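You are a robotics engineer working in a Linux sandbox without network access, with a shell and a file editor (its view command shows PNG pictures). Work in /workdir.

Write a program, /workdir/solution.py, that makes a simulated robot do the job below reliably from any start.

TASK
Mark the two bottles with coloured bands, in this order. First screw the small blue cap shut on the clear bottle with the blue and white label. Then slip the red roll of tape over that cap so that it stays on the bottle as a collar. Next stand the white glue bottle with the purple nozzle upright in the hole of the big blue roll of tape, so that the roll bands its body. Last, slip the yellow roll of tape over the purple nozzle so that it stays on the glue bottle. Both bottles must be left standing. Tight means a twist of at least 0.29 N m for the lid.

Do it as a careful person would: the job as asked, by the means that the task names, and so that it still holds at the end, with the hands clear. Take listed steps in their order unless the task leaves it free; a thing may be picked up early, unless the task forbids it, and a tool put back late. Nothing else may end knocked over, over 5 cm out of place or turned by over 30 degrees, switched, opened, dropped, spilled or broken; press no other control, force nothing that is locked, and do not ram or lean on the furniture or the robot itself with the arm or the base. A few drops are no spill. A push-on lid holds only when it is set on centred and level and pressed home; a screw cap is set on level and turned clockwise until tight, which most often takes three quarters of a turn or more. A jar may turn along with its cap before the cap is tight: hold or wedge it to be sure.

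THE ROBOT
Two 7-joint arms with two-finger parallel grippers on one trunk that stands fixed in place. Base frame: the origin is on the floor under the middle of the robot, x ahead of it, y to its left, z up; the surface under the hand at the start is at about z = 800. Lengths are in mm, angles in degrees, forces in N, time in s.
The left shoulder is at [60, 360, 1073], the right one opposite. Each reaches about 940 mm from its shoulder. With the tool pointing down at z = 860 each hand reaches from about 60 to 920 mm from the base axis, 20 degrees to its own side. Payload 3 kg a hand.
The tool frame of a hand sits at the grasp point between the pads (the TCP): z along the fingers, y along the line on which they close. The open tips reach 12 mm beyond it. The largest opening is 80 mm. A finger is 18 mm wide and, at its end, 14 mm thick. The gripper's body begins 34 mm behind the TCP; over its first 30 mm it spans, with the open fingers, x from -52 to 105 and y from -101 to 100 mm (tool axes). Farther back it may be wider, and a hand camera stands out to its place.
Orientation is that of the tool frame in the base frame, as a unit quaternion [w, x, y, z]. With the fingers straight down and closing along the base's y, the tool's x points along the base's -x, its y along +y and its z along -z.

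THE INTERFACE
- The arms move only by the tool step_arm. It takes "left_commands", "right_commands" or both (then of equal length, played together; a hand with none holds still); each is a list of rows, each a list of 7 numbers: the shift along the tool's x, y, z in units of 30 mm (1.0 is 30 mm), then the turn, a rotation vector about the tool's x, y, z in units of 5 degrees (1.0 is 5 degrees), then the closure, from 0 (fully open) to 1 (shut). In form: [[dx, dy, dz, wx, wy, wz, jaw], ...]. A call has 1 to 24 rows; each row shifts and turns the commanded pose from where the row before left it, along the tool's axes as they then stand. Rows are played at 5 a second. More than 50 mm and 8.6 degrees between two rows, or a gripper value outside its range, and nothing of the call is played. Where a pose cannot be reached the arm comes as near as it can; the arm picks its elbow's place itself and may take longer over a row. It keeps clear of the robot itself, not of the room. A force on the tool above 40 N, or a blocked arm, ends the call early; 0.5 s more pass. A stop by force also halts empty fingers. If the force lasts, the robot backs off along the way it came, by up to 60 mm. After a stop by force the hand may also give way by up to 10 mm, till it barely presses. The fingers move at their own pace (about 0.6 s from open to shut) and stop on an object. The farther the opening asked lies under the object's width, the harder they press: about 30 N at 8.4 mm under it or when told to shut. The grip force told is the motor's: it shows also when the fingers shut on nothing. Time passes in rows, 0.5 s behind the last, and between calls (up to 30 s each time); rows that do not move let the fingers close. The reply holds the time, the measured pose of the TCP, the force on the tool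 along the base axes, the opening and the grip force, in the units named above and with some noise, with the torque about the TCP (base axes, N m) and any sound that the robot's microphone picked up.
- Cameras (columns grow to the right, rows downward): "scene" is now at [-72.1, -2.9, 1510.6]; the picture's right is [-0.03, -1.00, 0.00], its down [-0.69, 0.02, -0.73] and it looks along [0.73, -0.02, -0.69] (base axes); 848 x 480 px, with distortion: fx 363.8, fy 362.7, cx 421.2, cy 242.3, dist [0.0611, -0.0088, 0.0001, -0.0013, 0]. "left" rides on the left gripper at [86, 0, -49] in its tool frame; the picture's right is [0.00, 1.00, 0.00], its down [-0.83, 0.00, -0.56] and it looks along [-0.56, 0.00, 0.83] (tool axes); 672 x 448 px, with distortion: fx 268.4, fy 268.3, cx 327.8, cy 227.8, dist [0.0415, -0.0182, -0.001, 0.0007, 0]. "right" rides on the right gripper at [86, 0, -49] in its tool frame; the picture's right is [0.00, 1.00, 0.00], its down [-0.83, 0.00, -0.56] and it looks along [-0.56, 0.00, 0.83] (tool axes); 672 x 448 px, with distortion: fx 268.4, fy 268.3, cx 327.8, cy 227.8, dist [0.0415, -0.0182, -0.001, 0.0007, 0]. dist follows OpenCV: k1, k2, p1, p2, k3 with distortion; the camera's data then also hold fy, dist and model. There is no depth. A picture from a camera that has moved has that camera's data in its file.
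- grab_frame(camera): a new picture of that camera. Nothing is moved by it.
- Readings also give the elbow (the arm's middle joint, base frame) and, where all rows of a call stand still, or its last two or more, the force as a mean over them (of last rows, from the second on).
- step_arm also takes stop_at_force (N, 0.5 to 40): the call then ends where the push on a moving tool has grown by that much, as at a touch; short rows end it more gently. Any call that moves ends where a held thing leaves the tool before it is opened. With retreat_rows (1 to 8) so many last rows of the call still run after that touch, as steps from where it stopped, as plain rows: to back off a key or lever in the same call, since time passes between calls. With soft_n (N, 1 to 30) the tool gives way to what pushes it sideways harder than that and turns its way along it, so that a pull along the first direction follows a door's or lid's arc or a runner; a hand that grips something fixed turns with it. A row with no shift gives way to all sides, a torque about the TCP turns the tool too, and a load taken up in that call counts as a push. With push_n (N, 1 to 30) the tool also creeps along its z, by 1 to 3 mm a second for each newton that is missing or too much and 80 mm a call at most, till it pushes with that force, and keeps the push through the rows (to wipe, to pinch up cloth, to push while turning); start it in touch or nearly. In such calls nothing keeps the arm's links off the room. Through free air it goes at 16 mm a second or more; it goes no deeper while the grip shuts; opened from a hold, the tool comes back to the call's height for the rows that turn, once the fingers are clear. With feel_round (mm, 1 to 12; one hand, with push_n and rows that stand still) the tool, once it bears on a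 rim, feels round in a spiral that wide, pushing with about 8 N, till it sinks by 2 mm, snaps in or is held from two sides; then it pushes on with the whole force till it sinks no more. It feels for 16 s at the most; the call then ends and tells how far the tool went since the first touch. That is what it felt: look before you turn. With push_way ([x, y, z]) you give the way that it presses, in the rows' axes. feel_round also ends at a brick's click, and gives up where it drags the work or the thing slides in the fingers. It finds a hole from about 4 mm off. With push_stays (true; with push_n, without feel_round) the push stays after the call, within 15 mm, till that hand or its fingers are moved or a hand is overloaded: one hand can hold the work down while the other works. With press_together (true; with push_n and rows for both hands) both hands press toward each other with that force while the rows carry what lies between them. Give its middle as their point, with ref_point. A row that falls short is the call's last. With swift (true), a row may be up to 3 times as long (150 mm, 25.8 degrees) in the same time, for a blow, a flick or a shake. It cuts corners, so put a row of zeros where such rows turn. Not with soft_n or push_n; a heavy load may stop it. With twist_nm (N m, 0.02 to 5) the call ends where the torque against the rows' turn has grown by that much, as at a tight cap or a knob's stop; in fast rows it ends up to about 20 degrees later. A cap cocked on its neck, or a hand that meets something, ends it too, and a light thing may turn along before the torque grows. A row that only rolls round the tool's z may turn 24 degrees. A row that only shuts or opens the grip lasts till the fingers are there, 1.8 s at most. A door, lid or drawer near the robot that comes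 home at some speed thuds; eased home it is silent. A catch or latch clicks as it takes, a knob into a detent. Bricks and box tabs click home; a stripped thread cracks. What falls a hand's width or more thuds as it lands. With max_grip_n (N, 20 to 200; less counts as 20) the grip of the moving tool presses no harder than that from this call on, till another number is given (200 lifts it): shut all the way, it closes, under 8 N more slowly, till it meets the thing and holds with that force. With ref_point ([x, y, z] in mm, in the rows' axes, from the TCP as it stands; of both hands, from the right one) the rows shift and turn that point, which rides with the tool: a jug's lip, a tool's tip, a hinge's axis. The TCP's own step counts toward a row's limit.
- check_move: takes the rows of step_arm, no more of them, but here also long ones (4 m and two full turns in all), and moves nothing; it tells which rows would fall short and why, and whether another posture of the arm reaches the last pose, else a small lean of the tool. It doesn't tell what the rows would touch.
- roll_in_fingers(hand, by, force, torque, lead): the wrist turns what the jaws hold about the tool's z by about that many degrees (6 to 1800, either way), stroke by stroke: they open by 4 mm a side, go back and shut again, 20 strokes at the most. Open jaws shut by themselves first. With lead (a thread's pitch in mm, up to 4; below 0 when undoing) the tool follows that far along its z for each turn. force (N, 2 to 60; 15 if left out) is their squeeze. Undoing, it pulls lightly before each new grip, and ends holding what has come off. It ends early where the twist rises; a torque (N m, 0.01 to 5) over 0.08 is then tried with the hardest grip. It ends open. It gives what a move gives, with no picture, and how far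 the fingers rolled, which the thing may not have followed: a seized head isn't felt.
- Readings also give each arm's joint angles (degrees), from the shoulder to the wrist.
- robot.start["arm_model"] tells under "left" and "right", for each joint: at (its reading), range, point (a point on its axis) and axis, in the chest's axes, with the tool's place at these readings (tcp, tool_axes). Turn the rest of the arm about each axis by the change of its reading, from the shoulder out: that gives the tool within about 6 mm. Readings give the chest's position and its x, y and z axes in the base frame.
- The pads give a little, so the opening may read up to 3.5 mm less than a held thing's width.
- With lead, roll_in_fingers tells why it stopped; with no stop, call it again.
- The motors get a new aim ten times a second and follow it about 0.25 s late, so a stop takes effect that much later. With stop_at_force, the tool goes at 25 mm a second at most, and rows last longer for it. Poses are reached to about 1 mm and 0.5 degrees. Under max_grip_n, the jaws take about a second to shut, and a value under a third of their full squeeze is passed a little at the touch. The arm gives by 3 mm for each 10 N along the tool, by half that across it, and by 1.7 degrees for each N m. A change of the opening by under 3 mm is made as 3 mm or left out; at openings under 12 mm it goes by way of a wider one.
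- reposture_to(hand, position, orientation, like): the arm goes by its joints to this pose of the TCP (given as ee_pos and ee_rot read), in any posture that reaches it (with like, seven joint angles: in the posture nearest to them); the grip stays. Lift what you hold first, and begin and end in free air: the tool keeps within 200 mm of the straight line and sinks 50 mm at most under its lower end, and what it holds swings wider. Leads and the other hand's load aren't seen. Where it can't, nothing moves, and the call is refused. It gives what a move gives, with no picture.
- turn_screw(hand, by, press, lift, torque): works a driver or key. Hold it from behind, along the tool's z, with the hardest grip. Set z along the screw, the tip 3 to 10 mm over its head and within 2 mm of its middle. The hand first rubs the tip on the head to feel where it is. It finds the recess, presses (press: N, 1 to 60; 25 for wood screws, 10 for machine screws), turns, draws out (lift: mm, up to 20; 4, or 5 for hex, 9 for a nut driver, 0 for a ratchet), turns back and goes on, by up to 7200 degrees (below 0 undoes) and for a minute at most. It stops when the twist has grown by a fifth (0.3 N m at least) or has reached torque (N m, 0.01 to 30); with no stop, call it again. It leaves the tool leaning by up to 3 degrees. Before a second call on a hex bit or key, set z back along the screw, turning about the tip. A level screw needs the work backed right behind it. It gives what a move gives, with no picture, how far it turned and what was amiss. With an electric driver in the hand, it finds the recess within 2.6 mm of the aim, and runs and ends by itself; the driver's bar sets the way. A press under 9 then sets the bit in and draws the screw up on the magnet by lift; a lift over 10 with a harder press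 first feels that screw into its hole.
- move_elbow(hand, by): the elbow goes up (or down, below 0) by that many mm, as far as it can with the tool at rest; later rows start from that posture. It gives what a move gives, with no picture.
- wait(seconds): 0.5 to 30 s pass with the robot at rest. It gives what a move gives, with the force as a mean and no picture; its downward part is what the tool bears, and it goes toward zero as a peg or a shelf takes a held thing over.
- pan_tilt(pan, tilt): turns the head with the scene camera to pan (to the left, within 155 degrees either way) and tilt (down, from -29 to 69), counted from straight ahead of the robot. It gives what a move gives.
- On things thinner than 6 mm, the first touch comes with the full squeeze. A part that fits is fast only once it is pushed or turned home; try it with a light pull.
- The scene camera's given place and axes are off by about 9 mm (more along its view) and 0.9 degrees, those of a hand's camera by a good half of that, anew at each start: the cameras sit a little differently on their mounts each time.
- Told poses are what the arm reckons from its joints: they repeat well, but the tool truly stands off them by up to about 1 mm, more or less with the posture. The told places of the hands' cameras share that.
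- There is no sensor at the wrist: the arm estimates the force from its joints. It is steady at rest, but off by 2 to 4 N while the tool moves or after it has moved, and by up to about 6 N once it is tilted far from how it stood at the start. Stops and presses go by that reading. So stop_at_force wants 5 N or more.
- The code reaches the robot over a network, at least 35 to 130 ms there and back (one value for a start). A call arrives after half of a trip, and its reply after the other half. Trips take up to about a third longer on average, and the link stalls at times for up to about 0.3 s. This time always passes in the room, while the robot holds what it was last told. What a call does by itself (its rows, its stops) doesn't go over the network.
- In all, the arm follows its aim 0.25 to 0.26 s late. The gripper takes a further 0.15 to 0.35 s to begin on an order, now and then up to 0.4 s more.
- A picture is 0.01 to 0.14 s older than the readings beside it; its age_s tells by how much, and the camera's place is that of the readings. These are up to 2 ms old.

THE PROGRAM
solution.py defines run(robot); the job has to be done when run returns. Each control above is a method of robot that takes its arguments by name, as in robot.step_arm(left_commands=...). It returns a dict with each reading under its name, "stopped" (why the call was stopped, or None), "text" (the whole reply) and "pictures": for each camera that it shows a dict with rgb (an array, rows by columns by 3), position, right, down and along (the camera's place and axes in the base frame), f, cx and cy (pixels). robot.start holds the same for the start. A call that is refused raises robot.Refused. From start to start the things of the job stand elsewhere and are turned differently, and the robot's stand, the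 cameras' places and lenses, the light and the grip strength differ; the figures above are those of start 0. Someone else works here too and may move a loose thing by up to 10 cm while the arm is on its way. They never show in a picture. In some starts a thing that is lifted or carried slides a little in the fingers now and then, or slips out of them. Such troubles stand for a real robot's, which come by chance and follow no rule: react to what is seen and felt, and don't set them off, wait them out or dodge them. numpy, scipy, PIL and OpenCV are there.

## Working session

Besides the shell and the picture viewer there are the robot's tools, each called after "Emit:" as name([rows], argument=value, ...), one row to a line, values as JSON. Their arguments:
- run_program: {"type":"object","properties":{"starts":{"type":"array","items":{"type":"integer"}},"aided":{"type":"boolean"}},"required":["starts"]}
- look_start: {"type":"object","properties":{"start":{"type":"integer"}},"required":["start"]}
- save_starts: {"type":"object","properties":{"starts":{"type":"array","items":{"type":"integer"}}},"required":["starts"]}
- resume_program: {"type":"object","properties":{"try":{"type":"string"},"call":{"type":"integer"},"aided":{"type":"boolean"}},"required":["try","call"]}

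Start 0 reads:
time_s: 0.0
left_ee_pos: [552.5, 239.3, 1144.9]
left_ee_rot: [0.0, 0.0, 1.0, 0.0]
left_force: [0.0, 0.0, 0.0]
left_ft_torque: [0.0, 0.0, 0.0]
left_gripper_width: 80.0
left_grip_force: 0.1
left_joint angles: [7.2, -9.6, 6.2, 118.4, 1.1, 71.2, 12.9]
left_elbow: [87.0, 348.0, 1398.2]
right_ee_pos: [664.3, -203.6, 1130.5]
right_ee_rot: [0.0, 0.0, 1.0, 0.0]
right_force: [0.0, 0.0, 0.0]
right_ft_torque: [0.0, 0.0, 0.0]
right_gripper_width: 80.0
right_grip_force: 0.0
right_joint angles: [10.1, 11.7, 4.9, 94.6, -1.0, 73.7, 15.1]
right_elbow: [201.1, -327.9, 1366.0]
chest position: [-0.1, 0.0, 1073.0]
chest axes: [[1.0, 0.0, 0.0], [0.0, 1.0, 0.0], [0.0, 0.0, 1.0]]
head pan, tilt: [-1.8, 43.3]
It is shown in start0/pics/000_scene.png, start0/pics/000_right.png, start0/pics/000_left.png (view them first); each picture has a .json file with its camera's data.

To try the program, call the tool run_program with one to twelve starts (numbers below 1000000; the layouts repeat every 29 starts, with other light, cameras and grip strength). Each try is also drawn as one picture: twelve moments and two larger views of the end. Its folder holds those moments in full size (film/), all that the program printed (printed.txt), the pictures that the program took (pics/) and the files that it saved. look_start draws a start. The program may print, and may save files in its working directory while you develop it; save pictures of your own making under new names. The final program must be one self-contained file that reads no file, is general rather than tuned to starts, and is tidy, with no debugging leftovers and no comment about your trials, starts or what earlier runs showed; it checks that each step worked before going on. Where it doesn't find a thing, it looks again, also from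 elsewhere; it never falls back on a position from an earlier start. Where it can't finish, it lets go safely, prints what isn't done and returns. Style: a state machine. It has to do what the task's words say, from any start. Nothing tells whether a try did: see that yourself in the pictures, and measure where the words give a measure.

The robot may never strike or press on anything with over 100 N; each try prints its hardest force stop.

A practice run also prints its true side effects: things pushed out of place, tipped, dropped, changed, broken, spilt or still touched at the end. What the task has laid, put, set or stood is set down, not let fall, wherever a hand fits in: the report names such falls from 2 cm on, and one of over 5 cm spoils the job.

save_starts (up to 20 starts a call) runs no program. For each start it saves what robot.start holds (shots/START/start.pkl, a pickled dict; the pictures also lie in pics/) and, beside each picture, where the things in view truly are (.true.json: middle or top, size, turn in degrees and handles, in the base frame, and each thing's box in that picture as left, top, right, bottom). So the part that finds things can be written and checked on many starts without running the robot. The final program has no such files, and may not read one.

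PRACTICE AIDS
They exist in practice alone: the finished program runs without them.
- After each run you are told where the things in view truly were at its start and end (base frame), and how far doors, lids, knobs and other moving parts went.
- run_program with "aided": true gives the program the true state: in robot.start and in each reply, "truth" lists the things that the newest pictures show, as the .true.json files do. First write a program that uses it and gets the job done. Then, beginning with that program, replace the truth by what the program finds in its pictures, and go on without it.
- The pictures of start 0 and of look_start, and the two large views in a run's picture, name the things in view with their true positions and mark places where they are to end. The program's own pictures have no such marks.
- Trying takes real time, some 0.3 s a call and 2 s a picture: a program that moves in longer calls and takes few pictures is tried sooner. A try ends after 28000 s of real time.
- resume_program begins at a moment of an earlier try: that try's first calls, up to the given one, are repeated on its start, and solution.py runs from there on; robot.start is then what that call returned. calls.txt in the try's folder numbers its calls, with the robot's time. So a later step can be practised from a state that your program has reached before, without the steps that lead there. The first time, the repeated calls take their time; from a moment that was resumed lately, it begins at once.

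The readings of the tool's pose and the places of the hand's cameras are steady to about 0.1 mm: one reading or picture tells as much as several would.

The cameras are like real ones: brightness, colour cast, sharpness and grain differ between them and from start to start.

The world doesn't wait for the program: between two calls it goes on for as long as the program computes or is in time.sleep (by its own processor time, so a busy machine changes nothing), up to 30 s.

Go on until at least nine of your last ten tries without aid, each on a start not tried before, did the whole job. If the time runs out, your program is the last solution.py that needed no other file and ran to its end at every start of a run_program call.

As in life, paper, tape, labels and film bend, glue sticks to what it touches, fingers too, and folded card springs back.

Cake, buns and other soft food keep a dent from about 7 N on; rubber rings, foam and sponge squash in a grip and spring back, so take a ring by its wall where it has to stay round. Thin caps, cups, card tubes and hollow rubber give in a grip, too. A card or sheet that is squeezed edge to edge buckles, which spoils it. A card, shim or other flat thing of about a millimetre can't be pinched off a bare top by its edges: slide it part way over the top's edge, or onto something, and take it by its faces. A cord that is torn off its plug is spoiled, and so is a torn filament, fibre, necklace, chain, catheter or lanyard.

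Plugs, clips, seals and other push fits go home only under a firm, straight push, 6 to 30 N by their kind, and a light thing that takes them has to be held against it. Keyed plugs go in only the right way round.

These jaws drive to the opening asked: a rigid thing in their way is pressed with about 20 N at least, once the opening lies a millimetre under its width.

```bash
cd /workdir; ls -laR . | head -50; cat start0/pics/*.json; nproc; free -g; python3 -c "import cv2, scipy, numpy; print(cv2.__version__, scipy.__version__, numpy.__version__)"
```

```text
.:
total 16
drwxr-xr-x  4 agent agent 4096 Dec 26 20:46 .
drwxr-xr-x 22 root  root  4096 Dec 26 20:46 ..
drwxr-xr-x  2 agent agent 4096 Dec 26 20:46 pics
drwxr-xr-x  3 agent agent 4096 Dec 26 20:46 start0

./pics:
total 8
drwxr-xr-x 2 agent agent 4096 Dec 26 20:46 .
drwxr-xr-x 4 agent agent 4096 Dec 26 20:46 ..

./start0:
total 12
drwxr-xr-x 3 agent agent 4096 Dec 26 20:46 .
drwxr-xr-x 4 agent agent 4096 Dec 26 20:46 ..
drwxr-xr-x 2 agent agent 4096 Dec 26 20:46 pics

./start0/pics:
total 1316
drwxr-xr-x 2 agent agent   4096 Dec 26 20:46 .
drwxr-xr-x 3 agent agent   4096 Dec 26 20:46 ..
-rw-r--r-- 1 agent agent    266 Jan  1  1970 000_left.json
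-rw-r--r-- 1 agent agent 434694 Jan  1  1970 000_left.png
-rw-r--r-- 1 agent agent    274 Jan  1  1970 000_right.json
-rw-r--r-- 1 agent agent 410476 Jan  1  1970 000_right.png
-rw-r--r-- 1 agent agent    274 Jan  1  1970 000_scene.json
-rw-r--r-- 1 agent agent 474346 Jan  1  1970 000_scene.png
{"position": [465.7, 239.9, 1195.2], "right": [0.001, 1.0, 0.0], "down": [0.8262, -0.0009, 0.5635], "along": [0.5635, -0.0006, -0.8262], "f": 268.4, "cx": 327.8, "cy": 227.8, "fy": 268.3, "dist": [0.0415, -0.0182, -0.001, 0.0007, 0], "model": "radial", "age_s": 0.1}{"position": [578.1, -204.1, 1178.8], "right": [-0.0002, 1.0, -0.0002], "down": [0.8259, 0.0003, 0.5637], "along": [0.5637, -0.0001, -0.8259], "f": 268.4, "cx": 327.8, "cy": 227.8, "fy": 268.3, "dist": [0.0415, -0.0182, -0.001, 0.0007, 0], "model": "radial", "age_s": 0.109}{"position": [-72.1, -2.9, 1510.6], "right": [-0.0319, -0.9995, 0.0], "down": [-0.6859, 0.0219, -0.7274], "along": [0.727, -0.0232, -0.6862], "f": 363.8, "cx": 421.2, "cy": 242.3, "fy": 362.7, "dist": [0.0611, -0.0088, 0.0001, -0.0013, 0], "model": "radial", "age_s": 0.115}2
               total        used        free      shared  buff/cache   available
Mem:               3           0           3           0           0           3
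Swap:              0           0           0
4.12.0 1.16.1 2.3.5
```

View /workdir/start0/pics/000_scene.png

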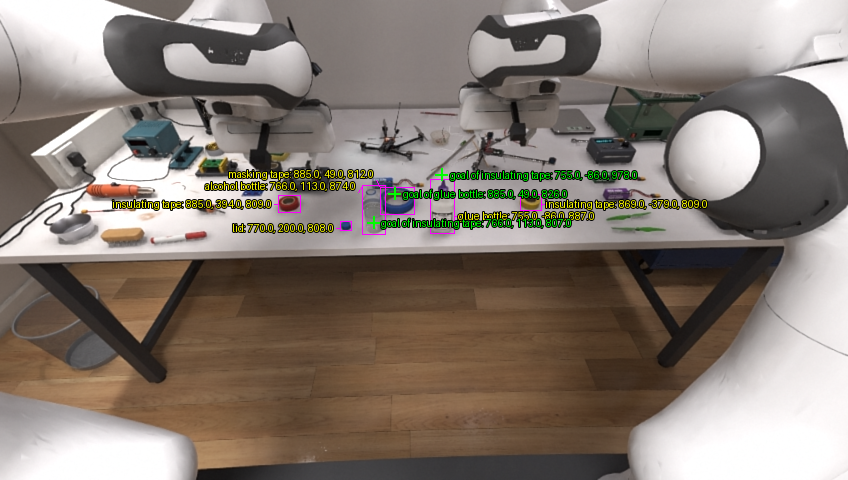

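View /workdir/start0/pics/000_right.png

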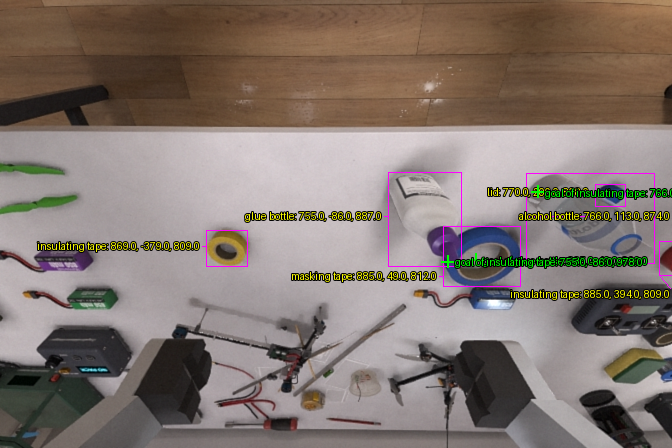

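View /workdir/start0/pics/000_left.png

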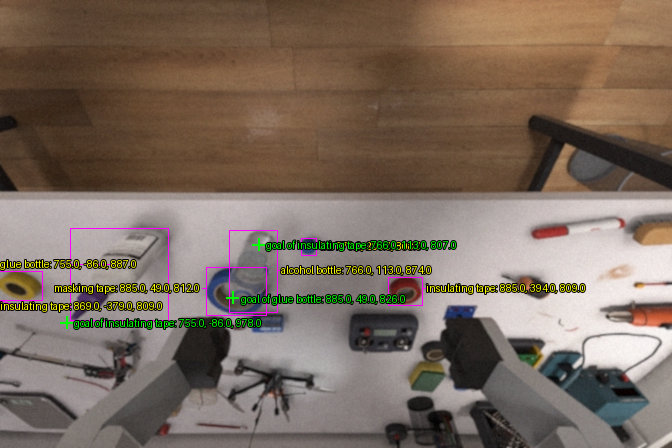

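Emit:
save_starts(starts=[0,1,2,3,4,5,6,7,8,9,10,11,12,13,14])

```text
shots/0: start.pkl, pics/000_scene.true.json, pics/000_right.true.json, pics/000_left.true.json
shots/1: start.pkl, pics/000_scene.true.json, pics/000_right.true.json, pics/000_left.true.json
shots/2: start.pkl, pics/000_scene.true.json, pics/000_right.true.json, pics/000_left.true.json
shots/3: start.pkl, pics/000_scene.true.json, pics/000_right.true.json, pics/000_left.true.json
shots/4: start.pkl, pics/000_scene.true.json, pics/000_right.true.json, pics/000_left.true.json
shots/5: start.pkl, pics/000_scene.true.json, pics/000_right.true.json, pics/000_left.true.json
shots/6: start.pkl, pics/000_scene.true.json, pics/000_right.true.json, pics/000_left.true.json
shots/7: start.pkl, pics/000_scene.true.json, pics/000_right.true.json, pics/000_left.true.json
shots/8: start.pkl, pics/000_scene.true.json, pics/000_right.true.json, pics/000_left.true.json
shots/9: start.pkl, pics/000_scene.true.json, pics/000_right.true.json, pics/000_left.true.json
shots/10: start.pkl, pics/000_scene.true.json, pics/000_right.true.json, pics/000_left.true.json
shots/11: start.pkl, pics/000_scene.true.json, pics/000_right.true.json, pics/000_left.true.json
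shots/12: start.pkl, pics/000_scene.true.json, pics/000_right.true.json, pics/000_left.true.json
shots/13: start.pkl, pics/000_scene.true.json, pics/000_right.true.json, pics/000_left.true.json
shots/14: start.pkl, pics/000_scene.true.json, pics/000_right.true.json, pics/000_left.true.json
```

```bash
cd /workdir; ls -R shots/0; cat shots/0/pics/000_scene.true.json; echo; python3 -c "
import pickle
d=pickle.load(open('shots/0/start.pkl','rb'))
for k,v in d.items():
    if k=='pictures':
        for c,p in v.items(): print(c,{a:(b if a!='rgb' else b.shape) for a,b in p.items()})
    else: print(k,repr(v))
"
```

```text
shots/0:
pics
start.pkl

shots/0/pics:
000_left.json
000_left.png
000_left.true.json
000_right.json
000_right.png
000_right.true.json
000_scene.json
000_scene.png
000_scene.true.json
{"time_s": 0.0, "things": [{"name": "alcohol bottle", "centre": [766.0, 113.0, 874.0], "size": [56.0, 56.0, 148.0], "yaw": 115.0, "tilt": 0, "foot_top_z": [800.0, 948.0], "box": [362, 185, 385, 234]}, {"name": "insulating tape", "centre": [885.0, 394.0, 809.0], "size": [62.0, 62.0, 19.0], "yaw": 172.0, "tilt": 0, "foot_top_z": [800.0, 819.0], "box": [278, 195, 300, 212]}, {"name": "glue bottle", "centre": [755.0, -86.0, 887.0], "size": [66.0, 42.0, 175.0], "yaw": 85.0, "tilt": 0, "foot_top_z": [800.0, 975.0], "box": [430, 179, 454, 233]}, {"name": "masking tape", "centre": [885.0, 49.0, 812.0], "size": [112.0, 112.0, 25.0], "yaw": 76.0, "tilt": 0, "foot_top_z": [800.0, 825.0], "box": [380, 187, 414, 214]}, {"name": "insulating tape", "centre": [869.0, -379.0, 809.0], "size": [62.0, 62.0, 19.0], "yaw": 125.0, "tilt": 0, "foot_top_z": [800.0, 819.0], "box": [520, 194, 541, 210]}, {"name": "lid", "centre": [770.0, 200.0, 808.0], "size": [28.0, 28.0, 16.0], "yaw": -90.0, "tilt":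 0, "foot_top_z": [800.0, 816.0], "box": [340, 221, 351, 230]}]}
stopped None
text 'time_s: 0.0\nleft_ee_pos: [552.5, 239.3, 1144.9]\nleft_ee_rot: [0.0, 0.0, 1.0, 0.0]\nleft_force: [0.0, 0.0, 0.0]\nleft_ft_torque: [0.0, 0.0, 0.0]\nleft_gripper_width: 80.0\nleft_grip_force: 0.1\nleft_joint angles: [7.2, -9.6, 6.2, 118.4, 1.1, 71.2, 12.9]\nleft_elbow: [87.0, 348.0, 1398.2]\nright_ee_pos: [664.3, -203.6, 1130.5]\nright_ee_rot: [0.0, 0.0, 1.0, 0.0]\nright_force: [0.0, 0.0, 0.0]\nright_ft_torque: [0.0, 0.0, 0.0]\nright_gripper_width: 80.0\nright_grip_force: 0.0\nright_joint angles: [10.1, 11.7, 4.9, 94.6, -1.0, 73.7, 15.1]\nright_elbow: [201.1, -327.9, 1366.0]\nchest position: [-0.1, 0.0, 1073.0]\nchest axes: [[1.0, 0.0, 0.0], [0.0, 1.0, 0.0], [0.0, 0.0, 1.0]]\nhead pan, tilt: [-1.8, 43.3]'
time_s 0.0
left_ee_pos [552.5, 239.3, 1144.9]
left_ee_rot [0.0, 0.0, 1.0, 0.0]
left_force [0.0, 0.0, 0.0]
left_ft_torque [0.0, 0.0, 0.0]
left_gripper_width 80.0
left_grip_force 0.1
left_joint angles [7.2, -9.6, 6.2, 118.4, 1.1, 71.2, 12.9]
left_elbow [87.0, 348.0, 1398.2]
right_ee_pos [664.3, -203.6, 1130.5]
right_ee_rot [0.0, 0.0, 1.0, 0.0]
right_force [0.0, 0.0, 0.0]
right_ft_torque [0.0, 0.0, 0.0]
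right_gripper_width 80.0
right_grip_force 0.0
right_joint angles [10.1, 11.7, 4.9, 94.6, -1.0, 73.7, 15.1]
right_elbow [201.1, -327.9, 1366.0]
chest position [-0.1, 0.0, 1073.0]
chest axes [[1.0, 0.0, 0.0], [0.0, 1.0, 0.0], [0.0, 0.0, 1.0]]
head pan, tilt [-1.8, 43.3]
scene {'position': array([ -72.1,   -2.9, 1510.6]), 'right': array([-0.0319, -0.9995,  0.    ]), 'down': array([-0.6859,  0.0219, -0.7274]), 'along': array([ 0.727 , -0.0232, -0.6862]), 'f': 363.8, 'cx': 421.2, 'cy': 242.3, 'fy': 362.7, 'dist': array([ 0.0611, -0.0088,  0.0001, -0.0013,  0.    ]), 'model': 'radial', 'age_s': 0.115, 'rgb': (480, 848, 3)}
right {'position': array([ 578.1, -204.1, 1178.8]), 'right': array([-2.e-04,  1.e+00, -2.e-04]), 'down': array([8.259e-01, 3.000e-04, 5.637e-01]), 'along': array([ 5.637e-01, -1.000e-04, -8.259e-01]), 'f': 268.4, 'cx': 327.8, 'cy': 227.8, 'fy': 268.3, 'dist': array([ 0.0415, -0.0182, -0.001 ,  0.0007,  0.    ]), 'model': 'radial', 'age_s': 0.109, 'rgb': (448, 672, 3)}
left {'position': array([ 465.7,  239.9, 1195.2]), 'right': array([0.001, 1.   , 0.   ]), 'down': array([ 0.8262, -0.0009,  0.5635]), 'along': array([ 5.635e-01, -6.000e-04, -8.262e-01]), 'f': 268.4, 'cx': 327.8, 'cy': 227.8, 'fy': 268.3, 'dist': array([ 0.0415, -0.0182, -0.001 ,  0.0007,  0.    ]), 'model': 'radial', 'age_s': 0.1, 'rgb': (448, 672, 3)}
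arm_model {'left': {'at': [7.15, -9.64, 6.21, 118.44, 1.05, 71.16, 12.9], 'range': [[-164.0, 164.0], [-99.0, 99.0], [-164.0, 164.0], [6.0, 174.0], [-164.0, 164.0], [-33.0, 179.0], [-209.0, 119.0]], 'point': [[60.0, 360.0, 0.0], [60.0, 360.0, 0.0], [7.5, 366.6, 311.5], [86.6, 347.7, 325.3], [466.5, 258.9, 279.2], [466.5, 258.9, 279.2], [552.2, 239.3, 172.2]], 'axis': [[0.0, 0.0, -1.0], [0.1245, 0.9922, 0.0], [0.1661, -0.0208, -0.9859], [0.2296, 0.9731, 0.0181], [-0.9224, 0.2116, 0.3232], [0.2238, 0.9746, 0.0007], [0.0001, -0.0008, 1.0]], 'slides': [False, False, False, False, False, False, False], 'tcp': [552.2, 239.4, 72.2], 'tool_axes': [[-1.0, 0.0005, 0.0001], [0.0005, 1.0, 0.0008], [-0.0001, 0.0008, -1.0]]}, 'right': {'at': [10.13, 11.67, 4.86, 94.63, -1.0, 73.74, 15.14], 'range': [[-164.0, 164.0], [-99.0, 99.0], [-164.0, 164.0], [6.0, 174.0], [-164.0, 164.0], [-33.0, 179.0], [-209.0, 119.0]], 'point': [[60.0, -360.0, 0.0], [60.0, -360.0, 0.0], [122.9, -348.8, 309.5], [201.0, -327.7, 292.8], [579.4, -226.6, 264.5], [579.4, -226.6, 264.5], [664.4, -203.6, 157.5]], 'axis': [[0.0, 0.0, 1.0], [-0.1758, 0.9844, 0.0], [0.1992, 0.0356, 0.9793], [-0.2568, 0.9663, 0.0171], [0.9266, 0.2512, -0.28], [-0.2616, 0.9652, 0.0003], [0.0, 0.0004, -1.0]], 'slides': [False, False, False, False, False, False, False], 'tcp': [664.4, -203.6, 57.5], 'tool_axes': [[-1.0, -0.0004, 0.0], [-0.0004, 1.0, 0.0004], [0.0, 0.0004, -1.0]]}}
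```

```bash
cd /workdir; python3 -c "
import json,glob
for s in range(15):
    seen={}
    for c in ['scene','left','right']:
        d=json.load(open(f'shots/{s}/pics/000_{c}.true.json'))
        print(s,c,d) if (s==1 and c=='scene') else None
"
```

```text
1 scene {'time_s': 0.0, 'things': [{'name': 'alcohol bottle', 'centre': [622.0, 14.0, 874.0], 'size': [56.0, 56.0, 148.0], 'yaw': 82.0, 'tilt': 0, 'foot_top_z': [800.0, 948.0], 'box': [382, 272, 404, 320]}, {'name': 'insulating tape', 'centre': [728.0, 436.0, 809.0], 'size': [62.0, 62.0, 19.0], 'yaw': 150.0, 'tilt': 0, 'foot_top_z': [800.0, 819.0], 'box': [244, 285, 268, 303]}, {'name': 'glue bottle', 'centre': [602.0, -208.0, 887.0], 'size': [66.0, 42.0, 175.0], 'yaw': 78.0, 'tilt': 0, 'foot_top_z': [800.0, 975.0], 'box': [458, 267, 485, 319]}, {'name': 'masking tape', 'centre': [755.0, 53.0, 812.0], 'size': [112.0, 112.0, 25.0], 'yaw': -173.0, 'tilt': 0, 'foot_top_z': [800.0, 825.0], 'box': [363, 267, 399, 296]}, {'name': 'insulating tape', 'centre': [646.0, -550.0, 809.0], 'size': [62.0, 62.0, 19.0], 'yaw': -177.0, 'tilt': 0, 'foot_top_z': [800.0, 819.0], 'box': [565, 287, 589, 305]}, {'name': 'lid', 'centre': [670.0, 150.0, 808.0], 'size': [28.0, 28.0, 16.0], 'yaw': -90.0, 'tilt': 0, 'foot_top_z': [800.0, 816.0], 'box': [344, 297, 354, 307]}, {'name': 'arming switch', 'centre': [879.0, 270.0, 840.0], 'handles': [[879.0, 270.0, 842.0]], 'moves': 'slides', 'axis': [0.0, -1.0, 0.0], 'now': 0.0, 'shut_open': [0.0, 10.0]}, {'name': 'pitch stick', 'centre': [923.0, 267.0, 851.0], 'handles': [[923.0, 267.0, 856.0]], 'moves': 'turns', 'axis': [0.0, 1.0, 0.0], 'pivot': [923.0, 267.0, 830.0], 'now': 0.0, 'shut_open': [-26.0, 26.0]}, {'name': 'beeper switch', 'centre': [879.0, 360.0, 840.0], 'handles': [[879.0, 360.0, 842.0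]], 'moves': 'slides', 'axis': [0.0, -1.0, 0.0], 'now': 0.0, 'shut_open': [0.0, 10.0]}, {'name': 'throttle stick', 'centre': [914.0, 353.0, 849.0], 'handles': [[912.0, 353.0, 853.0]], 'moves': 'turns', 'axis': [0.0, 1.0, 0.0], 'pivot': [923.0, 353.0, 830.0], 'now': -26.0, 'shut_open': [-26.0, 26.0]}, {'name': 'radio power switch', 'centre': [927.0, 315.0, 840.0], 'handles': [[927.0, 315.0, 842.0]], 'moves': 'slides', 'axis': [0.0, -1.0, 0.0], 'now': 0.0, 'shut_open': [0.0, 10.0]}, {'name': 'radio transmitter', 'centre': [919.0, 310.0, 818.0], 'size': [150.0, 117.0, 36.0], 'yaw': -90.0, 'tilt': 0, 'foot_top_z': [800.0, 836.0], 'box': [286, 242, 334, 267]}, {'name': 'flight battery', 'centre': [885.0, 50.0, 814.0], 'size': [70.0, 33.0, 28.0], 'yaw': -90.0, 'tilt': 0, 'foot_top_z': [800.0, 828.0], 'box': [374, 251, 394, 263]}]}
```

Emit:
save_starts(starts=[15,16,17,18])

```text
shots/15: start.pkl, pics/000_scene.true.json, pics/000_right.true.json, pics/000_left.true.json
shots/16: start.pkl, pics/000_scene.true.json, pics/000_right.true.json, pics/000_left.true.json
shots/17: start.pkl, pics/000_scene.true.json, pics/000_right.true.json, pics/000_left.true.json
shots/18: start.pkl, pics/000_scene.true.json, pics/000_right.true.json, pics/000_left.true.json
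```

```bash
cd /workdir; cat > tab.py <<'E'
import json,glob,pickle,sys
for s in sorted(int(p.split('/')[1]) for p in glob.glob('shots/*')):
    seen={}
    for c in ['scene','left','right']:
        d=json.load(open(f'shots/{s}/pics/000_{c}.true.json'))
        for t in d['things']:
            if 'size' in t: seen[(t['name'],tuple(t['centre']))]=t
    st=pickle.load(open(f'shots/{s}/start.pkl','rb'))
    print(s,st['left_ee_pos'],st['right_ee_pos'],st['head pan, tilt'],st['chest position'])
    for k,t in seen.items():
        if t['name'] in('alcohol bottle','insulating tape','glue bottle','masking tape','lid'): print('   ',t['name'],t['centre'],t['size'],t['yaw'],t['tilt'])
    print('    others',[ (t['name'],t['centre'][:2]) for t in seen.values() if t['name'] not in('alcohol bottle','insulating tape','glue bottle','masking tape','lid')])
E
python3 tab.py
```

```text
0 [552.5, 239.3, 1144.9] [664.3, -203.6, 1130.5] [-1.8, 43.3] [-0.1, 0.0, 1073.0]
    alcohol bottle [766.0, 113.0, 874.0] [56.0, 56.0, 148.0] 115.0 0
    insulating tape [885.0, 394.0, 809.0] [62.0, 62.0, 19.0] 172.0 0
    glue bottle [755.0, -86.0, 887.0] [66.0, 42.0, 175.0] 85.0 0
    masking tape [885.0, 49.0, 812.0] [112.0, 112.0, 25.0] 76.0 0
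    insulating tape [869.0, -379.0, 809.0] [62.0, 62.0, 19.0] 125.0 0
    lid [770.0, 200.0, 808.0] [28.0, 28.0, 16.0] -90.0 0
    others []
1 [623.4, 210.0, 1137.9] [514.3, -285.9, 1192.2] [-4.0, 34.5] [-0.0, -0.0, 1073.2]
    alcohol bottle [622.0, 14.0, 874.0] [56.0, 56.0, 148.0] 82.0 0
    insulating tape [728.0, 436.0, 809.0] [62.0, 62.0, 19.0] 150.0 0
    glue bottle [602.0, -208.0, 887.0] [66.0, 42.0, 175.0] 78.0 0
    masking tape [755.0, 53.0, 812.0] [112.0, 112.0, 25.0] -173.0 0
    insulating tape [646.0, -550.0, 809.0] [62.0, 62.0, 19.0] -177.0 0
    lid [670.0, 150.0, 808.0] [28.0, 28.0, 16.0] -90.0 0
    others [('radio transmitter', [919.0, 310.0]), ('flight battery', [885.0, 50.0])]
2 [516.3, 205.5, 1162.6] [498.0, -262.3, 1133.2] [10.3, 45.4] [0.1, 0.0, 1072.7]
    alcohol bottle [791.0, 36.0, 874.0] [56.0, 56.0, 148.0] 118.0 0
    insulating tape [714.0, 469.0, 809.0] [62.0, 62.0, 19.0] -175.0 0
    glue bottle [668.0, -214.0, 887.0] [66.0, 42.0, 175.0] -134.0 0
    masking tape [838.0, -241.0, 812.0] [112.0, 112.0, 25.0] -124.0 0
    insulating tape [666.0, -334.0, 809.0] [62.0, 62.0, 19.0] 115.0 0
    lid [720.0, 150.0, 808.0] [28.0, 28.0, 16.0] -90.0 0
    others []
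3 [579.6, 200.1, 1121.9] [536.4, -269.5, 1220.3] [-20.9, 46.3] [0.0, -0.0, 1073.1]
    alcohol bottle [799.0, 101.0, 874.0] [56.0, 56.0, 148.0] -144.0 0
    insulating tape [771.0, 198.0, 809.0] [62.0, 62.0, 19.0] -161.0 0
    glue bottle [688.0, -45.0, 887.0] [66.0, 42.0, 175.0] 20.0 0
    masking tape [829.0, -186.0, 812.0] [112.0, 112.0, 25.0] -5.0 0
    insulating tape [712.0, -440.0, 809.0] [62.0, 62.0, 19.0] 69.0 0
    lid [670.0, 150.0, 808.0] [28.0, 28.0, 16.0] -90.0 0
    others []
4 [638.0, 266.4, 1149.3] [598.9, -287.0, 1213.1] [-2.8, 35.6] [0.1, -0.0, 1073.1]
    alcohol bottle [709.0, -22.0, 874.0] [56.0, 56.0, 148.0] 22.0 0
    insulating tape [675.0, 423.0, 809.0] [62.0, 62.0, 19.0] 11.0 0
    glue bottle [667.0, -293.0, 887.0] [66.0, 42.0, 175.0] 119.0 0
    masking tape [838.0, -58.0, 812.0] [112.0, 112.0, 25.0] 58.0 0
    insulating tape [833.0, -273.0, 809.0] [62.0, 62.0, 19.0] 104.0 0
    lid [720.0, 200.0, 808.0] [28.0, 28.0, 16.0] -90.0 0
    others []
5 [604.1, 283.7, 1215.1] [505.4, -220.1, 1160.3] [6.5, 53.6] [0.2, 0.2, 1073.0]
    alcohol bottle [634.0, 96.0, 874.0] [56.0, 56.0, 148.0] -16.0 0
    insulating tape [651.0, 407.0, 809.0] [62.0, 62.0, 19.0] -145.0 0
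    glue bottle [641.0, -233.0, 887.0] [66.0, 42.0, 175.0] 98.0 0
    masking tape [755.0, -58.0, 812.0] [112.0, 112.0, 25.0] -73.0 0
    insulating tape [749.0, -399.0, 809.0] [62.0, 62.0, 19.0] 85.0 0
    lid [670.0, 200.0, 808.0] [28.0, 28.0, 16.0] -90.0 0
    others []
6 [566.9, 257.5, 1129.8] [516.0, -201.2, 1168.5] [1.2, 51.0] [-0.0, 0.0, 1073.1]
    alcohol bottle [655.0, 141.0, 874.0] [56.0, 56.0, 148.0] 108.0 0
    insulating tape [728.0, 332.0, 809.0] [62.0, 62.0, 19.0] -109.0 0
    glue bottle [701.0, -186.0, 887.0] [66.0, 42.0, 175.0] -128.0 0
    masking tape [770.0, -27.0, 812.0] [112.0, 112.0, 25.0] -147.0 0
    insulating tape [670.0, -301.0, 809.0] [62.0, 62.0, 19.0] -148.0 0
    lid [670.0, 250.0, 808.0] [28.0, 28.0, 16.0] -90.0 0
    others []
7 [631.2, 244.7, 1173.1] [587.1, -257.2, 1202.1] [-3.9, 46.1] [-0.0, -0.2, 1073.0]
    alcohol bottle [681.0, 52.0, 874.0] [56.0, 56.0, 148.0] 77.0 0
    insulating tape [738.0, 504.0, 809.0] [62.0, 62.0, 19.0] 32.0 0
    glue bottle [630.0, -227.0, 887.0] [66.0, 42.0, 175.0] 76.0 0
    masking tape [634.0, -76.0, 812.0] [112.0, 112.0, 25.0] 122.0 0
    insulating tape [780.0, -282.0, 809.0] [62.0, 62.0, 19.0] 66.0 0
    lid [670.0, 200.0, 808.0] [28.0, 28.0, 16.0] -90.0 0
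    others []
8 [620.8, 239.6, 1164.5] [533.2, -243.1, 1174.6] [3.8, 34.9] [-0.0, -0.0, 1073.1]
    alcohol bottle [735.0, 137.0, 874.0] [56.0, 56.0, 148.0] -163.0 0
    insulating tape [799.0, 437.0, 809.0] [62.0, 62.0, 19.0] -26.0 0
    glue bottle [854.0, -201.0, 887.0] [66.0, 42.0, 175.0] -42.0 0
    masking tape [861.0, 24.0, 812.0] [112.0, 112.0, 25.0] 56.0 0
    insulating tape [900.0, -478.0, 809.0] [62.0, 62.0, 19.0] 144.0 0
    lid [770.0, 200.0, 808.0] [28.0, 28.0, 16.0] -90.0 0
    others []
9 [498.4, 203.4, 1166.0] [503.1, -224.3, 1151.3] [10.2, 50.0] [-0.1, 0.2, 1073.1]
    alcohol bottle [788.0, 103.0, 874.0] [56.0, 56.0, 148.0] -80.0 0
    insulating tape [840.0, 216.0, 809.0] [62.0, 62.0, 19.0] -58.0 0
    glue bottle [685.0, -249.0, 887.0] [66.0, 42.0, 175.0] 20.0 0
    masking tape [790.0, -34.0, 812.0] [112.0, 112.0, 25.0] 36.0 0
    insulating tape [773.0, -493.0, 809.0] [62.0, 62.0, 19.0] 171.0 0
    lid [720.0, 200.0, 808.0] [28.0, 28.0, 16.0] -90.0 0
    others []
10 [594.3, 204.3, 1222.9] [621.1, -230.9, 1171.3] [-8.4, 28.9] [0.1, 0.1, 1072.9]
    alcohol bottle [707.0, 78.0, 874.0] [56.0, 56.0, 148.0] 118.0 0
    insulating tape [675.0, 289.0, 809.0] [62.0, 62.0, 19.0] 30.0 0
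    glue bottle [721.0, -248.0, 887.0] [66.0, 42.0, 175.0] 91.0 0
    masking tape [654.0, -62.0, 812.0] [112.0, 112.0, 25.0] 68.0 0
    insulating tape [610.0, -483.0, 809.0] [62.0, 62.0, 19.0] -115.0 0
    lid [670.0, 200.0, 808.0] [28.0, 28.0, 16.0] -90.0 0
    others []
11 [645.3, 156.0, 1195.5] [599.6, -353.7, 1184.4] [1.6, 34.9] [-0.2, 0.0, 1072.9]
    alcohol bottle [752.0, 47.0, 874.0] [56.0, 56.0, 148.0] -1.0 0
    insulating tape [666.0, 348.0, 809.0] [62.0, 62.0, 19.0] -74.0 0
    glue bottle [683.0, -257.0, 887.0] [66.0, 42.0, 175.0] 102.0 0
    masking tape [833.0, -244.0, 812.0] [112.0, 112.0, 25.0] -44.0 0
    insulating tape [675.0, -449.0, 809.0] [62.0, 62.0, 19.0] -63.0 0
    lid [720.0, 150.0, 808.0] [28.0, 28.0, 16.0] -90.0 0
    others []
12 [491.6, 302.9, 1208.2] [601.4, -136.6, 1156.4] [12.9, 50.2] [0.1, 0.1, 1073.2]
    alcohol bottle [668.0, 102.0, 874.0] [56.0, 56.0, 148.0] -90.0 0
    insulating tape [735.0, 566.0, 809.0] [62.0, 62.0, 19.0] -83.0 0
    glue bottle [817.0, -70.0, 887.0] [66.0, 42.0, 175.0] 164.0 0
    masking tape [696.0, -104.0, 812.0] [112.0, 112.0, 25.0] -168.0 0
    insulating tape [739.0, -244.0, 809.0] [62.0, 62.0, 19.0] 30.0 0
    lid [670.0, 250.0, 808.0] [28.0, 28.0, 16.0] -90.0 0
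    others []
13 [498.3, 173.5, 1178.1] [549.2, -259.3, 1133.2] [-5.3, 30.7] [0.1, 0.1, 1073.1]
    alcohol bottle [854.0, 64.0, 874.0] [56.0, 56.0, 148.0] 99.0 0
    insulating tape [829.0, 239.0, 809.0] [62.0, 62.0, 19.0] 9.0 0
    glue bottle [728.0, -268.0, 887.0] [66.0, 42.0, 175.0] -146.0 0
    masking tape [890.0, -62.0, 812.0] [112.0, 112.0, 25.0] -173.0 0
    insulating tape [727.0, -497.0, 809.0] [62.0, 62.0, 19.0] 113.0 0
    others []
14 [490.9, 271.2, 1135.2] [625.7, -265.4, 1215.7] [14.4, 40.7] [-0.2, -0.0, 1073.0]
    alcohol bottle [810.0, 172.0, 874.0] [56.0, 56.0, 148.0] -11.0 0
    insulating tape [664.0, 385.0, 809.0] [62.0, 62.0, 19.0] 36.0 0
    glue bottle [762.0, -107.0, 887.0] [66.0, 42.0, 175.0] 179.0 0
    masking tape [766.0, 44.0, 812.0] [112.0, 112.0, 25.0] -132.0 0
    insulating tape [840.0, -363.0, 809.0] [62.0, 62.0, 19.0] 96.0 0
    lid [720.0, 250.0, 808.0] [28.0, 28.0, 16.0] -90.0 0
    others []
15 [537.4, 264.5, 1119.7] [536.2, -151.3, 1156.5] [-1.3, 32.4] [0.1, 0.1, 1073.0]
    alcohol bottle [791.0, 171.0, 874.0] [56.0, 56.0, 148.0] -122.0 0
    insulating tape [670.0, 382.0, 809.0] [62.0, 62.0, 19.0] -29.0 0
    glue bottle [850.0, -262.0, 887.0] [66.0, 42.0, 175.0] 61.0 0
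    masking tape [797.0, 36.0, 812.0] [112.0, 112.0, 25.0] 84.0 0
    insulating tape [724.0, -342.0, 809.0] [62.0, 62.0, 19.0] 146.0 0
    lid [720.0, 250.0, 808.0] [28.0, 28.0, 16.0] -90.0 0
    others []
16 [649.9, 230.2, 1203.7] [611.4, -279.0, 1129.6] [12.5, 53.4] [0.1, 0.0, 1073.1]
    alcohol bottle [654.0, 61.0, 874.0] [56.0, 56.0, 148.0] 59.0 0
    insulating tape [611.0, 490.0, 809.0] [62.0, 62.0, 19.0] -19.0 0
    glue bottle [774.0, -246.0, 887.0] [66.0, 42.0, 175.0] -86.0 0
    masking tape [666.0, -123.0, 812.0] [112.0, 112.0, 25.0] 169.0 0
    insulating tape [679.0, -367.0, 809.0] [62.0, 62.0, 19.0] -132.0 0
    lid [670.0, 200.0, 808.0] [28.0, 28.0, 16.0] -90.0 0
    others []
17 [498.3, 205.0, 1172.0] [656.6, -176.2, 1142.9] [8.3, 33.1] [0.0, -0.1, 1072.9]
    alcohol bottle [815.0, 48.0, 874.0] [56.0, 56.0, 148.0] -89.0 0
    insulating tape [752.0, 533.0, 809.0] [62.0, 62.0, 19.0] 88.0 0
    glue bottle [732.0, -101.0, 887.0] [66.0, 42.0, 175.0] -173.0 0
    masking tape [718.0, 117.0, 812.0] [112.0, 112.0, 25.0] 91.0 0
    insulating tape [630.0, -433.0, 809.0] [62.0, 62.0, 19.0] 109.0 0
    lid [670.0, 250.0, 808.0] [28.0, 28.0, 16.0] -90.0 0
    others []
18 [570.0, 147.6, 1154.3] [558.5, -207.5, 1188.5] [-12.1, 42.0] [-0.1, -0.0, 1073.0]
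    alcohol bottle [865.0, 92.0, 874.0] [56.0, 56.0, 148.0] -120.0 0
    insulating tape [716.0, 357.0, 809.0] [62.0, 62.0, 19.0] 16.0 0
    glue bottle [927.0, -307.0, 887.0] [66.0, 42.0, 175.0] -9.0 0
    masking tape [787.0, -112.0, 812.0] [112.0, 112.0, 25.0] 13.0 0
    insulating tape [770.0, -427.0, 809.0] [62.0, 62.0, 19.0] 88.0 0
    lid [770.0, 150.0, 808.0] [28.0, 28.0, 16.0] -90.0 0
    others []
```

```bash
cd /workdir; mkdir -p v; python3 -c "
import cv2,numpy as np
ims=[cv2.imread(f'shots/{s}/pics/000_scene.png') for s in range(1,7)]
cv2.imwrite('v/a.png',np.vstack([np.hstack(ims[i:i+2]) for i in (0,2,4)]))
im=cv2.imread('shots/0/pics/000_right.png')
cv2.imwrite('v/b.png',cv2.resize(im[130:330,180:672],None,fx=3,fy=3,interpolation=cv2.INTER_CUBIC))
"
```

```text
(no output)
```

View /workdir/v/a.png

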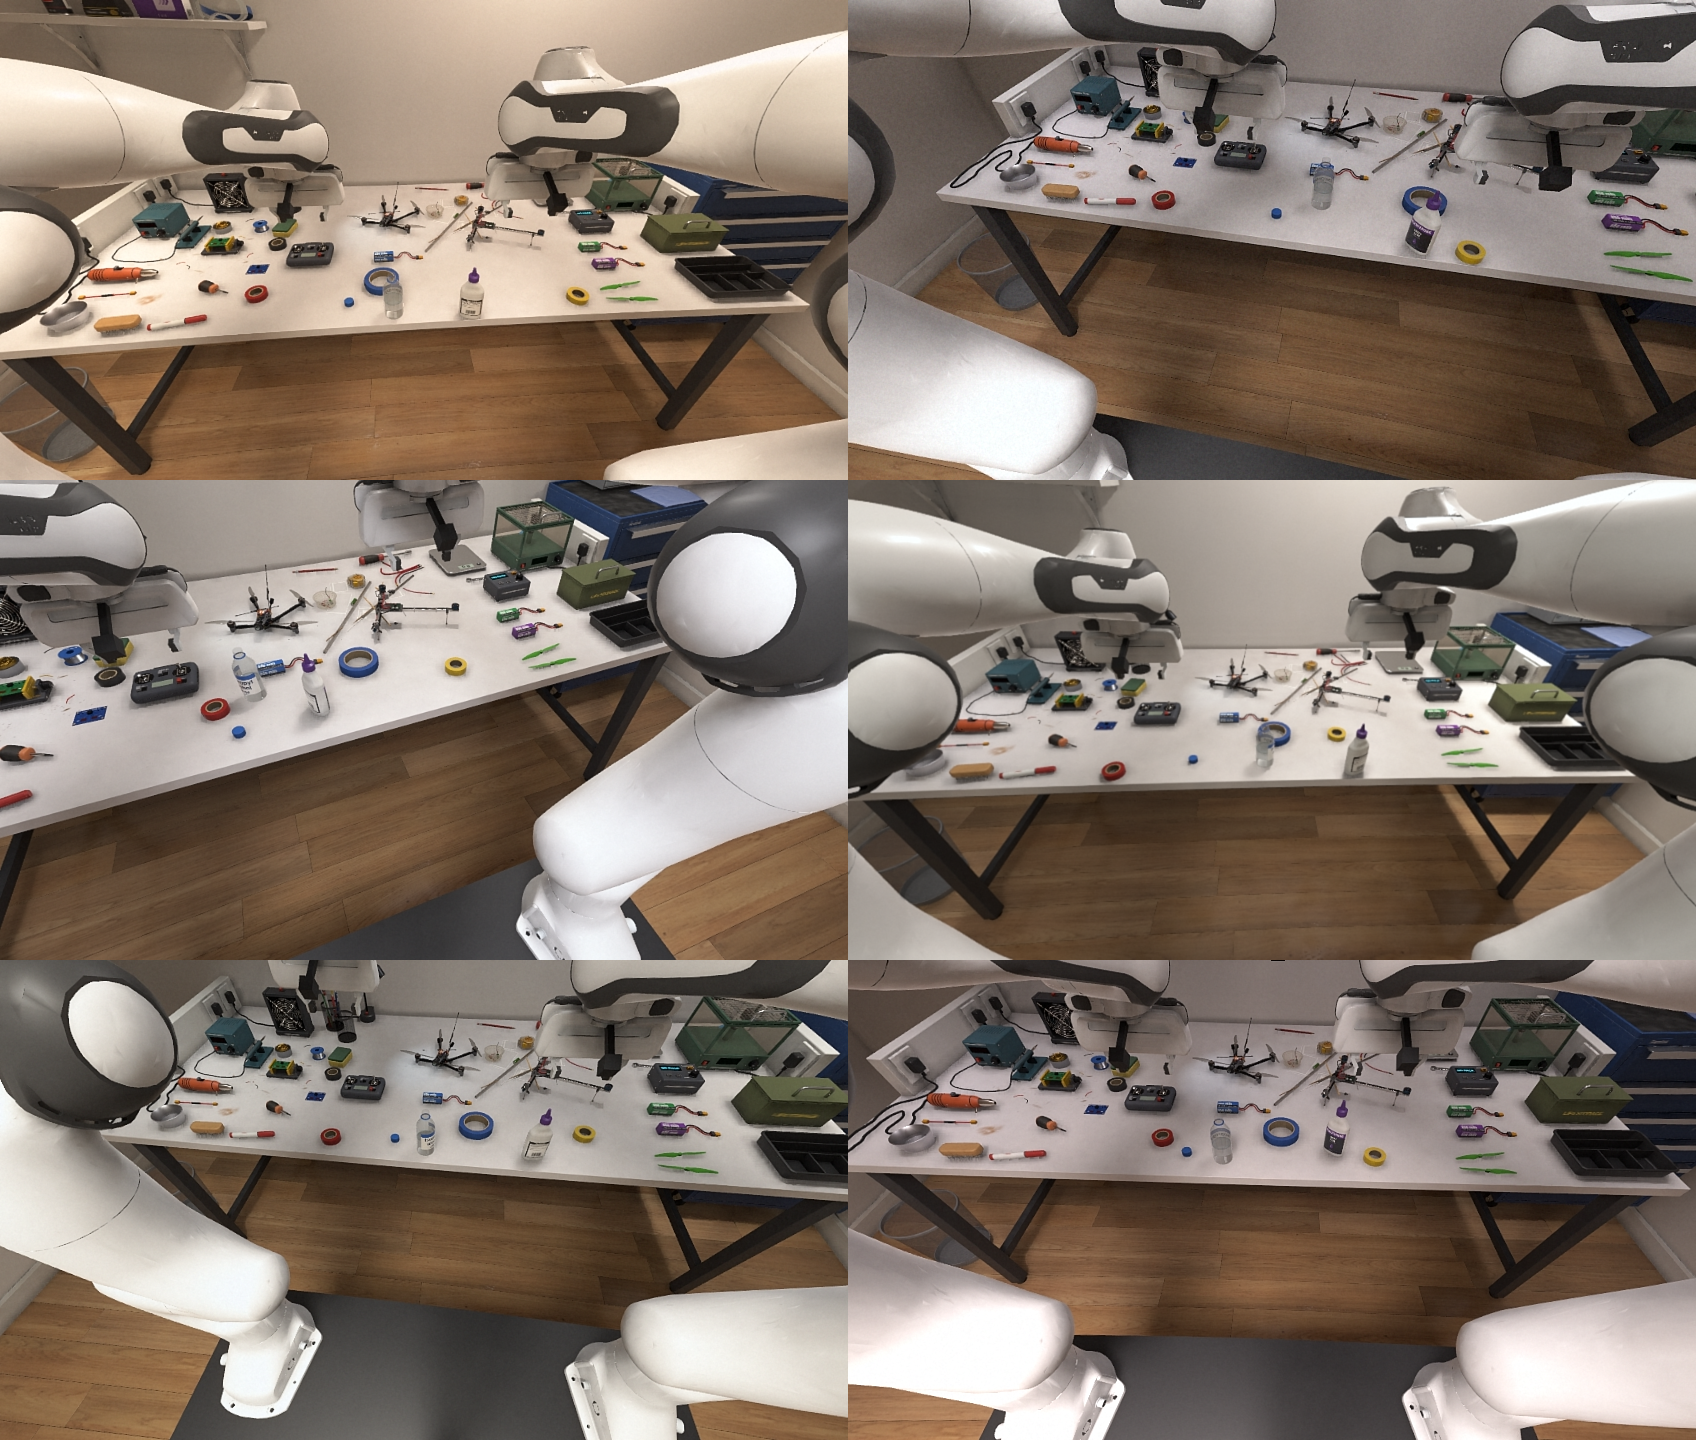

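View /workdir/v/b.png

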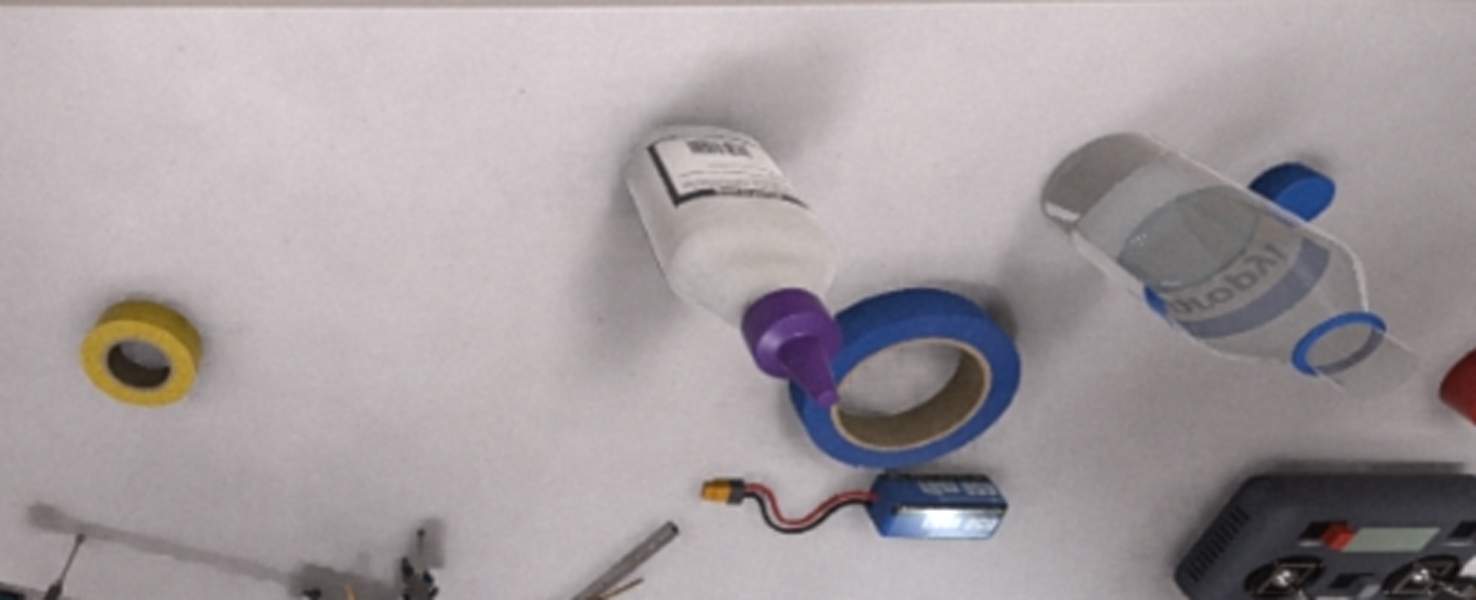

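```bash
cd /workdir; mkdir -p dev; cat > dev/base.py <<'E'
import numpy as np, cv2, time, pickle
from scipy.spatial.transform import Rotation as Rot
np.set_printoptions(precision=2, suppress=True, linewidth=160)
def q2R(q): return Rot.from_quat([q[1],q[2],q[3],q[0]]).as_matrix()
def R2q(R):
    x,y,z,w=Rot.from_matrix(R).as_quat(); return [w,x,y,z]
def Rz(d): return Rot.from_euler('z',d,degrees=True).as_matrix()
def Ry(d): return Rot.from_euler('y',d,degrees=True).as_matrix()
DOWN=np.diag([-1.,1,-1])
def tool(az,lean=0,roll=0): return Rz(az)@Ry(-lean)@DOWN@Rz(roll)
class Bot:
    def __init__(s,robot):
        s.r=robot; s.last=robot.start; s.jaw={h:(0. if s.last[h+'_gripper_width']>78 else 1.) for h in('left','right')}
    def call(s,name,**k):
        s.last=getattr(s.r,name)(**k); return s.last
    def pose(s,h): return np.array(s.last[h+'_ee_pos']),q2R(s.last[h+'_ee_rot'])
    def rows(s,h,p,R,step=40,turn=8):
        p0,R0=s.pose(h); p=np.array(p,float)
        if R is None: R=R0
        rv=Rot.from_matrix(R0.T@R).as_rotvec()
        n=max(1,int(np.ceil(max(np.linalg.norm(p-p0)/step,np.degrees(np.linalg.norm(rv))/turn))))
        out=[]
        for i in range(n):
            Ri=R0@Rot.from_rotvec(rv*i/n).as_matrix()
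            out.append([*(Ri.T@(p-p0)/n/30),*(np.degrees(rv)/n/5),s.jaw[h]])
        return [[float(v) for v in r] for r in out]
    def move(s,h,p,R=None,step=40,turn=8,**k):
        rows=s.rows(h,p,R,step,turn)
        for i in range(0,len(rows),24):
            r=s.call('step_arm',**{h+'_commands':rows[i:i+24]},**k)
            if r['stopped']: print('STOP',r['stopped']); break
        print(h,'to',np.array(p),'at',s.pose(h)[0],'F',s.last[h+'_force'],'q',s.last[h+'_joint angles'],'t',s.last['time_s'])
        return r
    def grip(s,h,jaw,**k):
        s.jaw[h]=jaw
        r=s.call('step_arm',**{h+'_commands':[[0,0,0,0,0,0,jaw]]},**k)
        print(h,'grip',r[h+'_gripper_width'],r[h+'_grip_force'],r['stopped']); return r
    def look(s,c):
        r=s.r.grab_frame(camera=c); return r
def truth(r,name): return [t for t in r['truth'] if t['name']==name] if isinstance(r['truth'],list) else None
E
cat dev/base.py > solution.py; cat >> solution.py <<'E'
def run(robot):
    b=Bot(robot)
    print(robot.start['truth'])
    print([m for m in dir(robot) if not m.startswith('_')])
    r=b.move('left',[640,100,1080],tool(0))
    print(r.keys()); print(r['text']); print(r.get('truth'))
    r=b.look('left'); print(r.keys()); print(r['text']); print(r.get('truth'))
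    b.move('left',[655,141,1000],tool(0)); b.look('left')
    b.move('left',[600,141,975],tool(0)); b.look('left')
    b.move('left',[670,300,1000],tool(0)); 
    b.move('left',[670,280,900],tool(0)); b.look('left')
    b.move('left',[728,332,860],tool(0)); b.look('left')
    b.move('right',[640,-186,1030],tool(0)); b.look('right')
    b.move('right',[701,-186,1010],tool(0)); b.look('right')
    b.move('right',[740,-27,1030],tool(0)); b.move('right',[740,-27,1000],tool(0)); b.look('right')
    b.move('left',[600,300,1100],tool(0))
    b.move('right',[560,-100,1100],tool(0))
    r=robot.check_move(right_commands=[[-10,0,0,0,0,0,0]]); print(r)
    b.move('right',[560,-50,1100],tool(90,50,0)); b.look('right'); 
    b.move('left',[600,300,1100],tool(0,0,90));b.look('right');b.look('scene')
E
```

```text
(no output)
```

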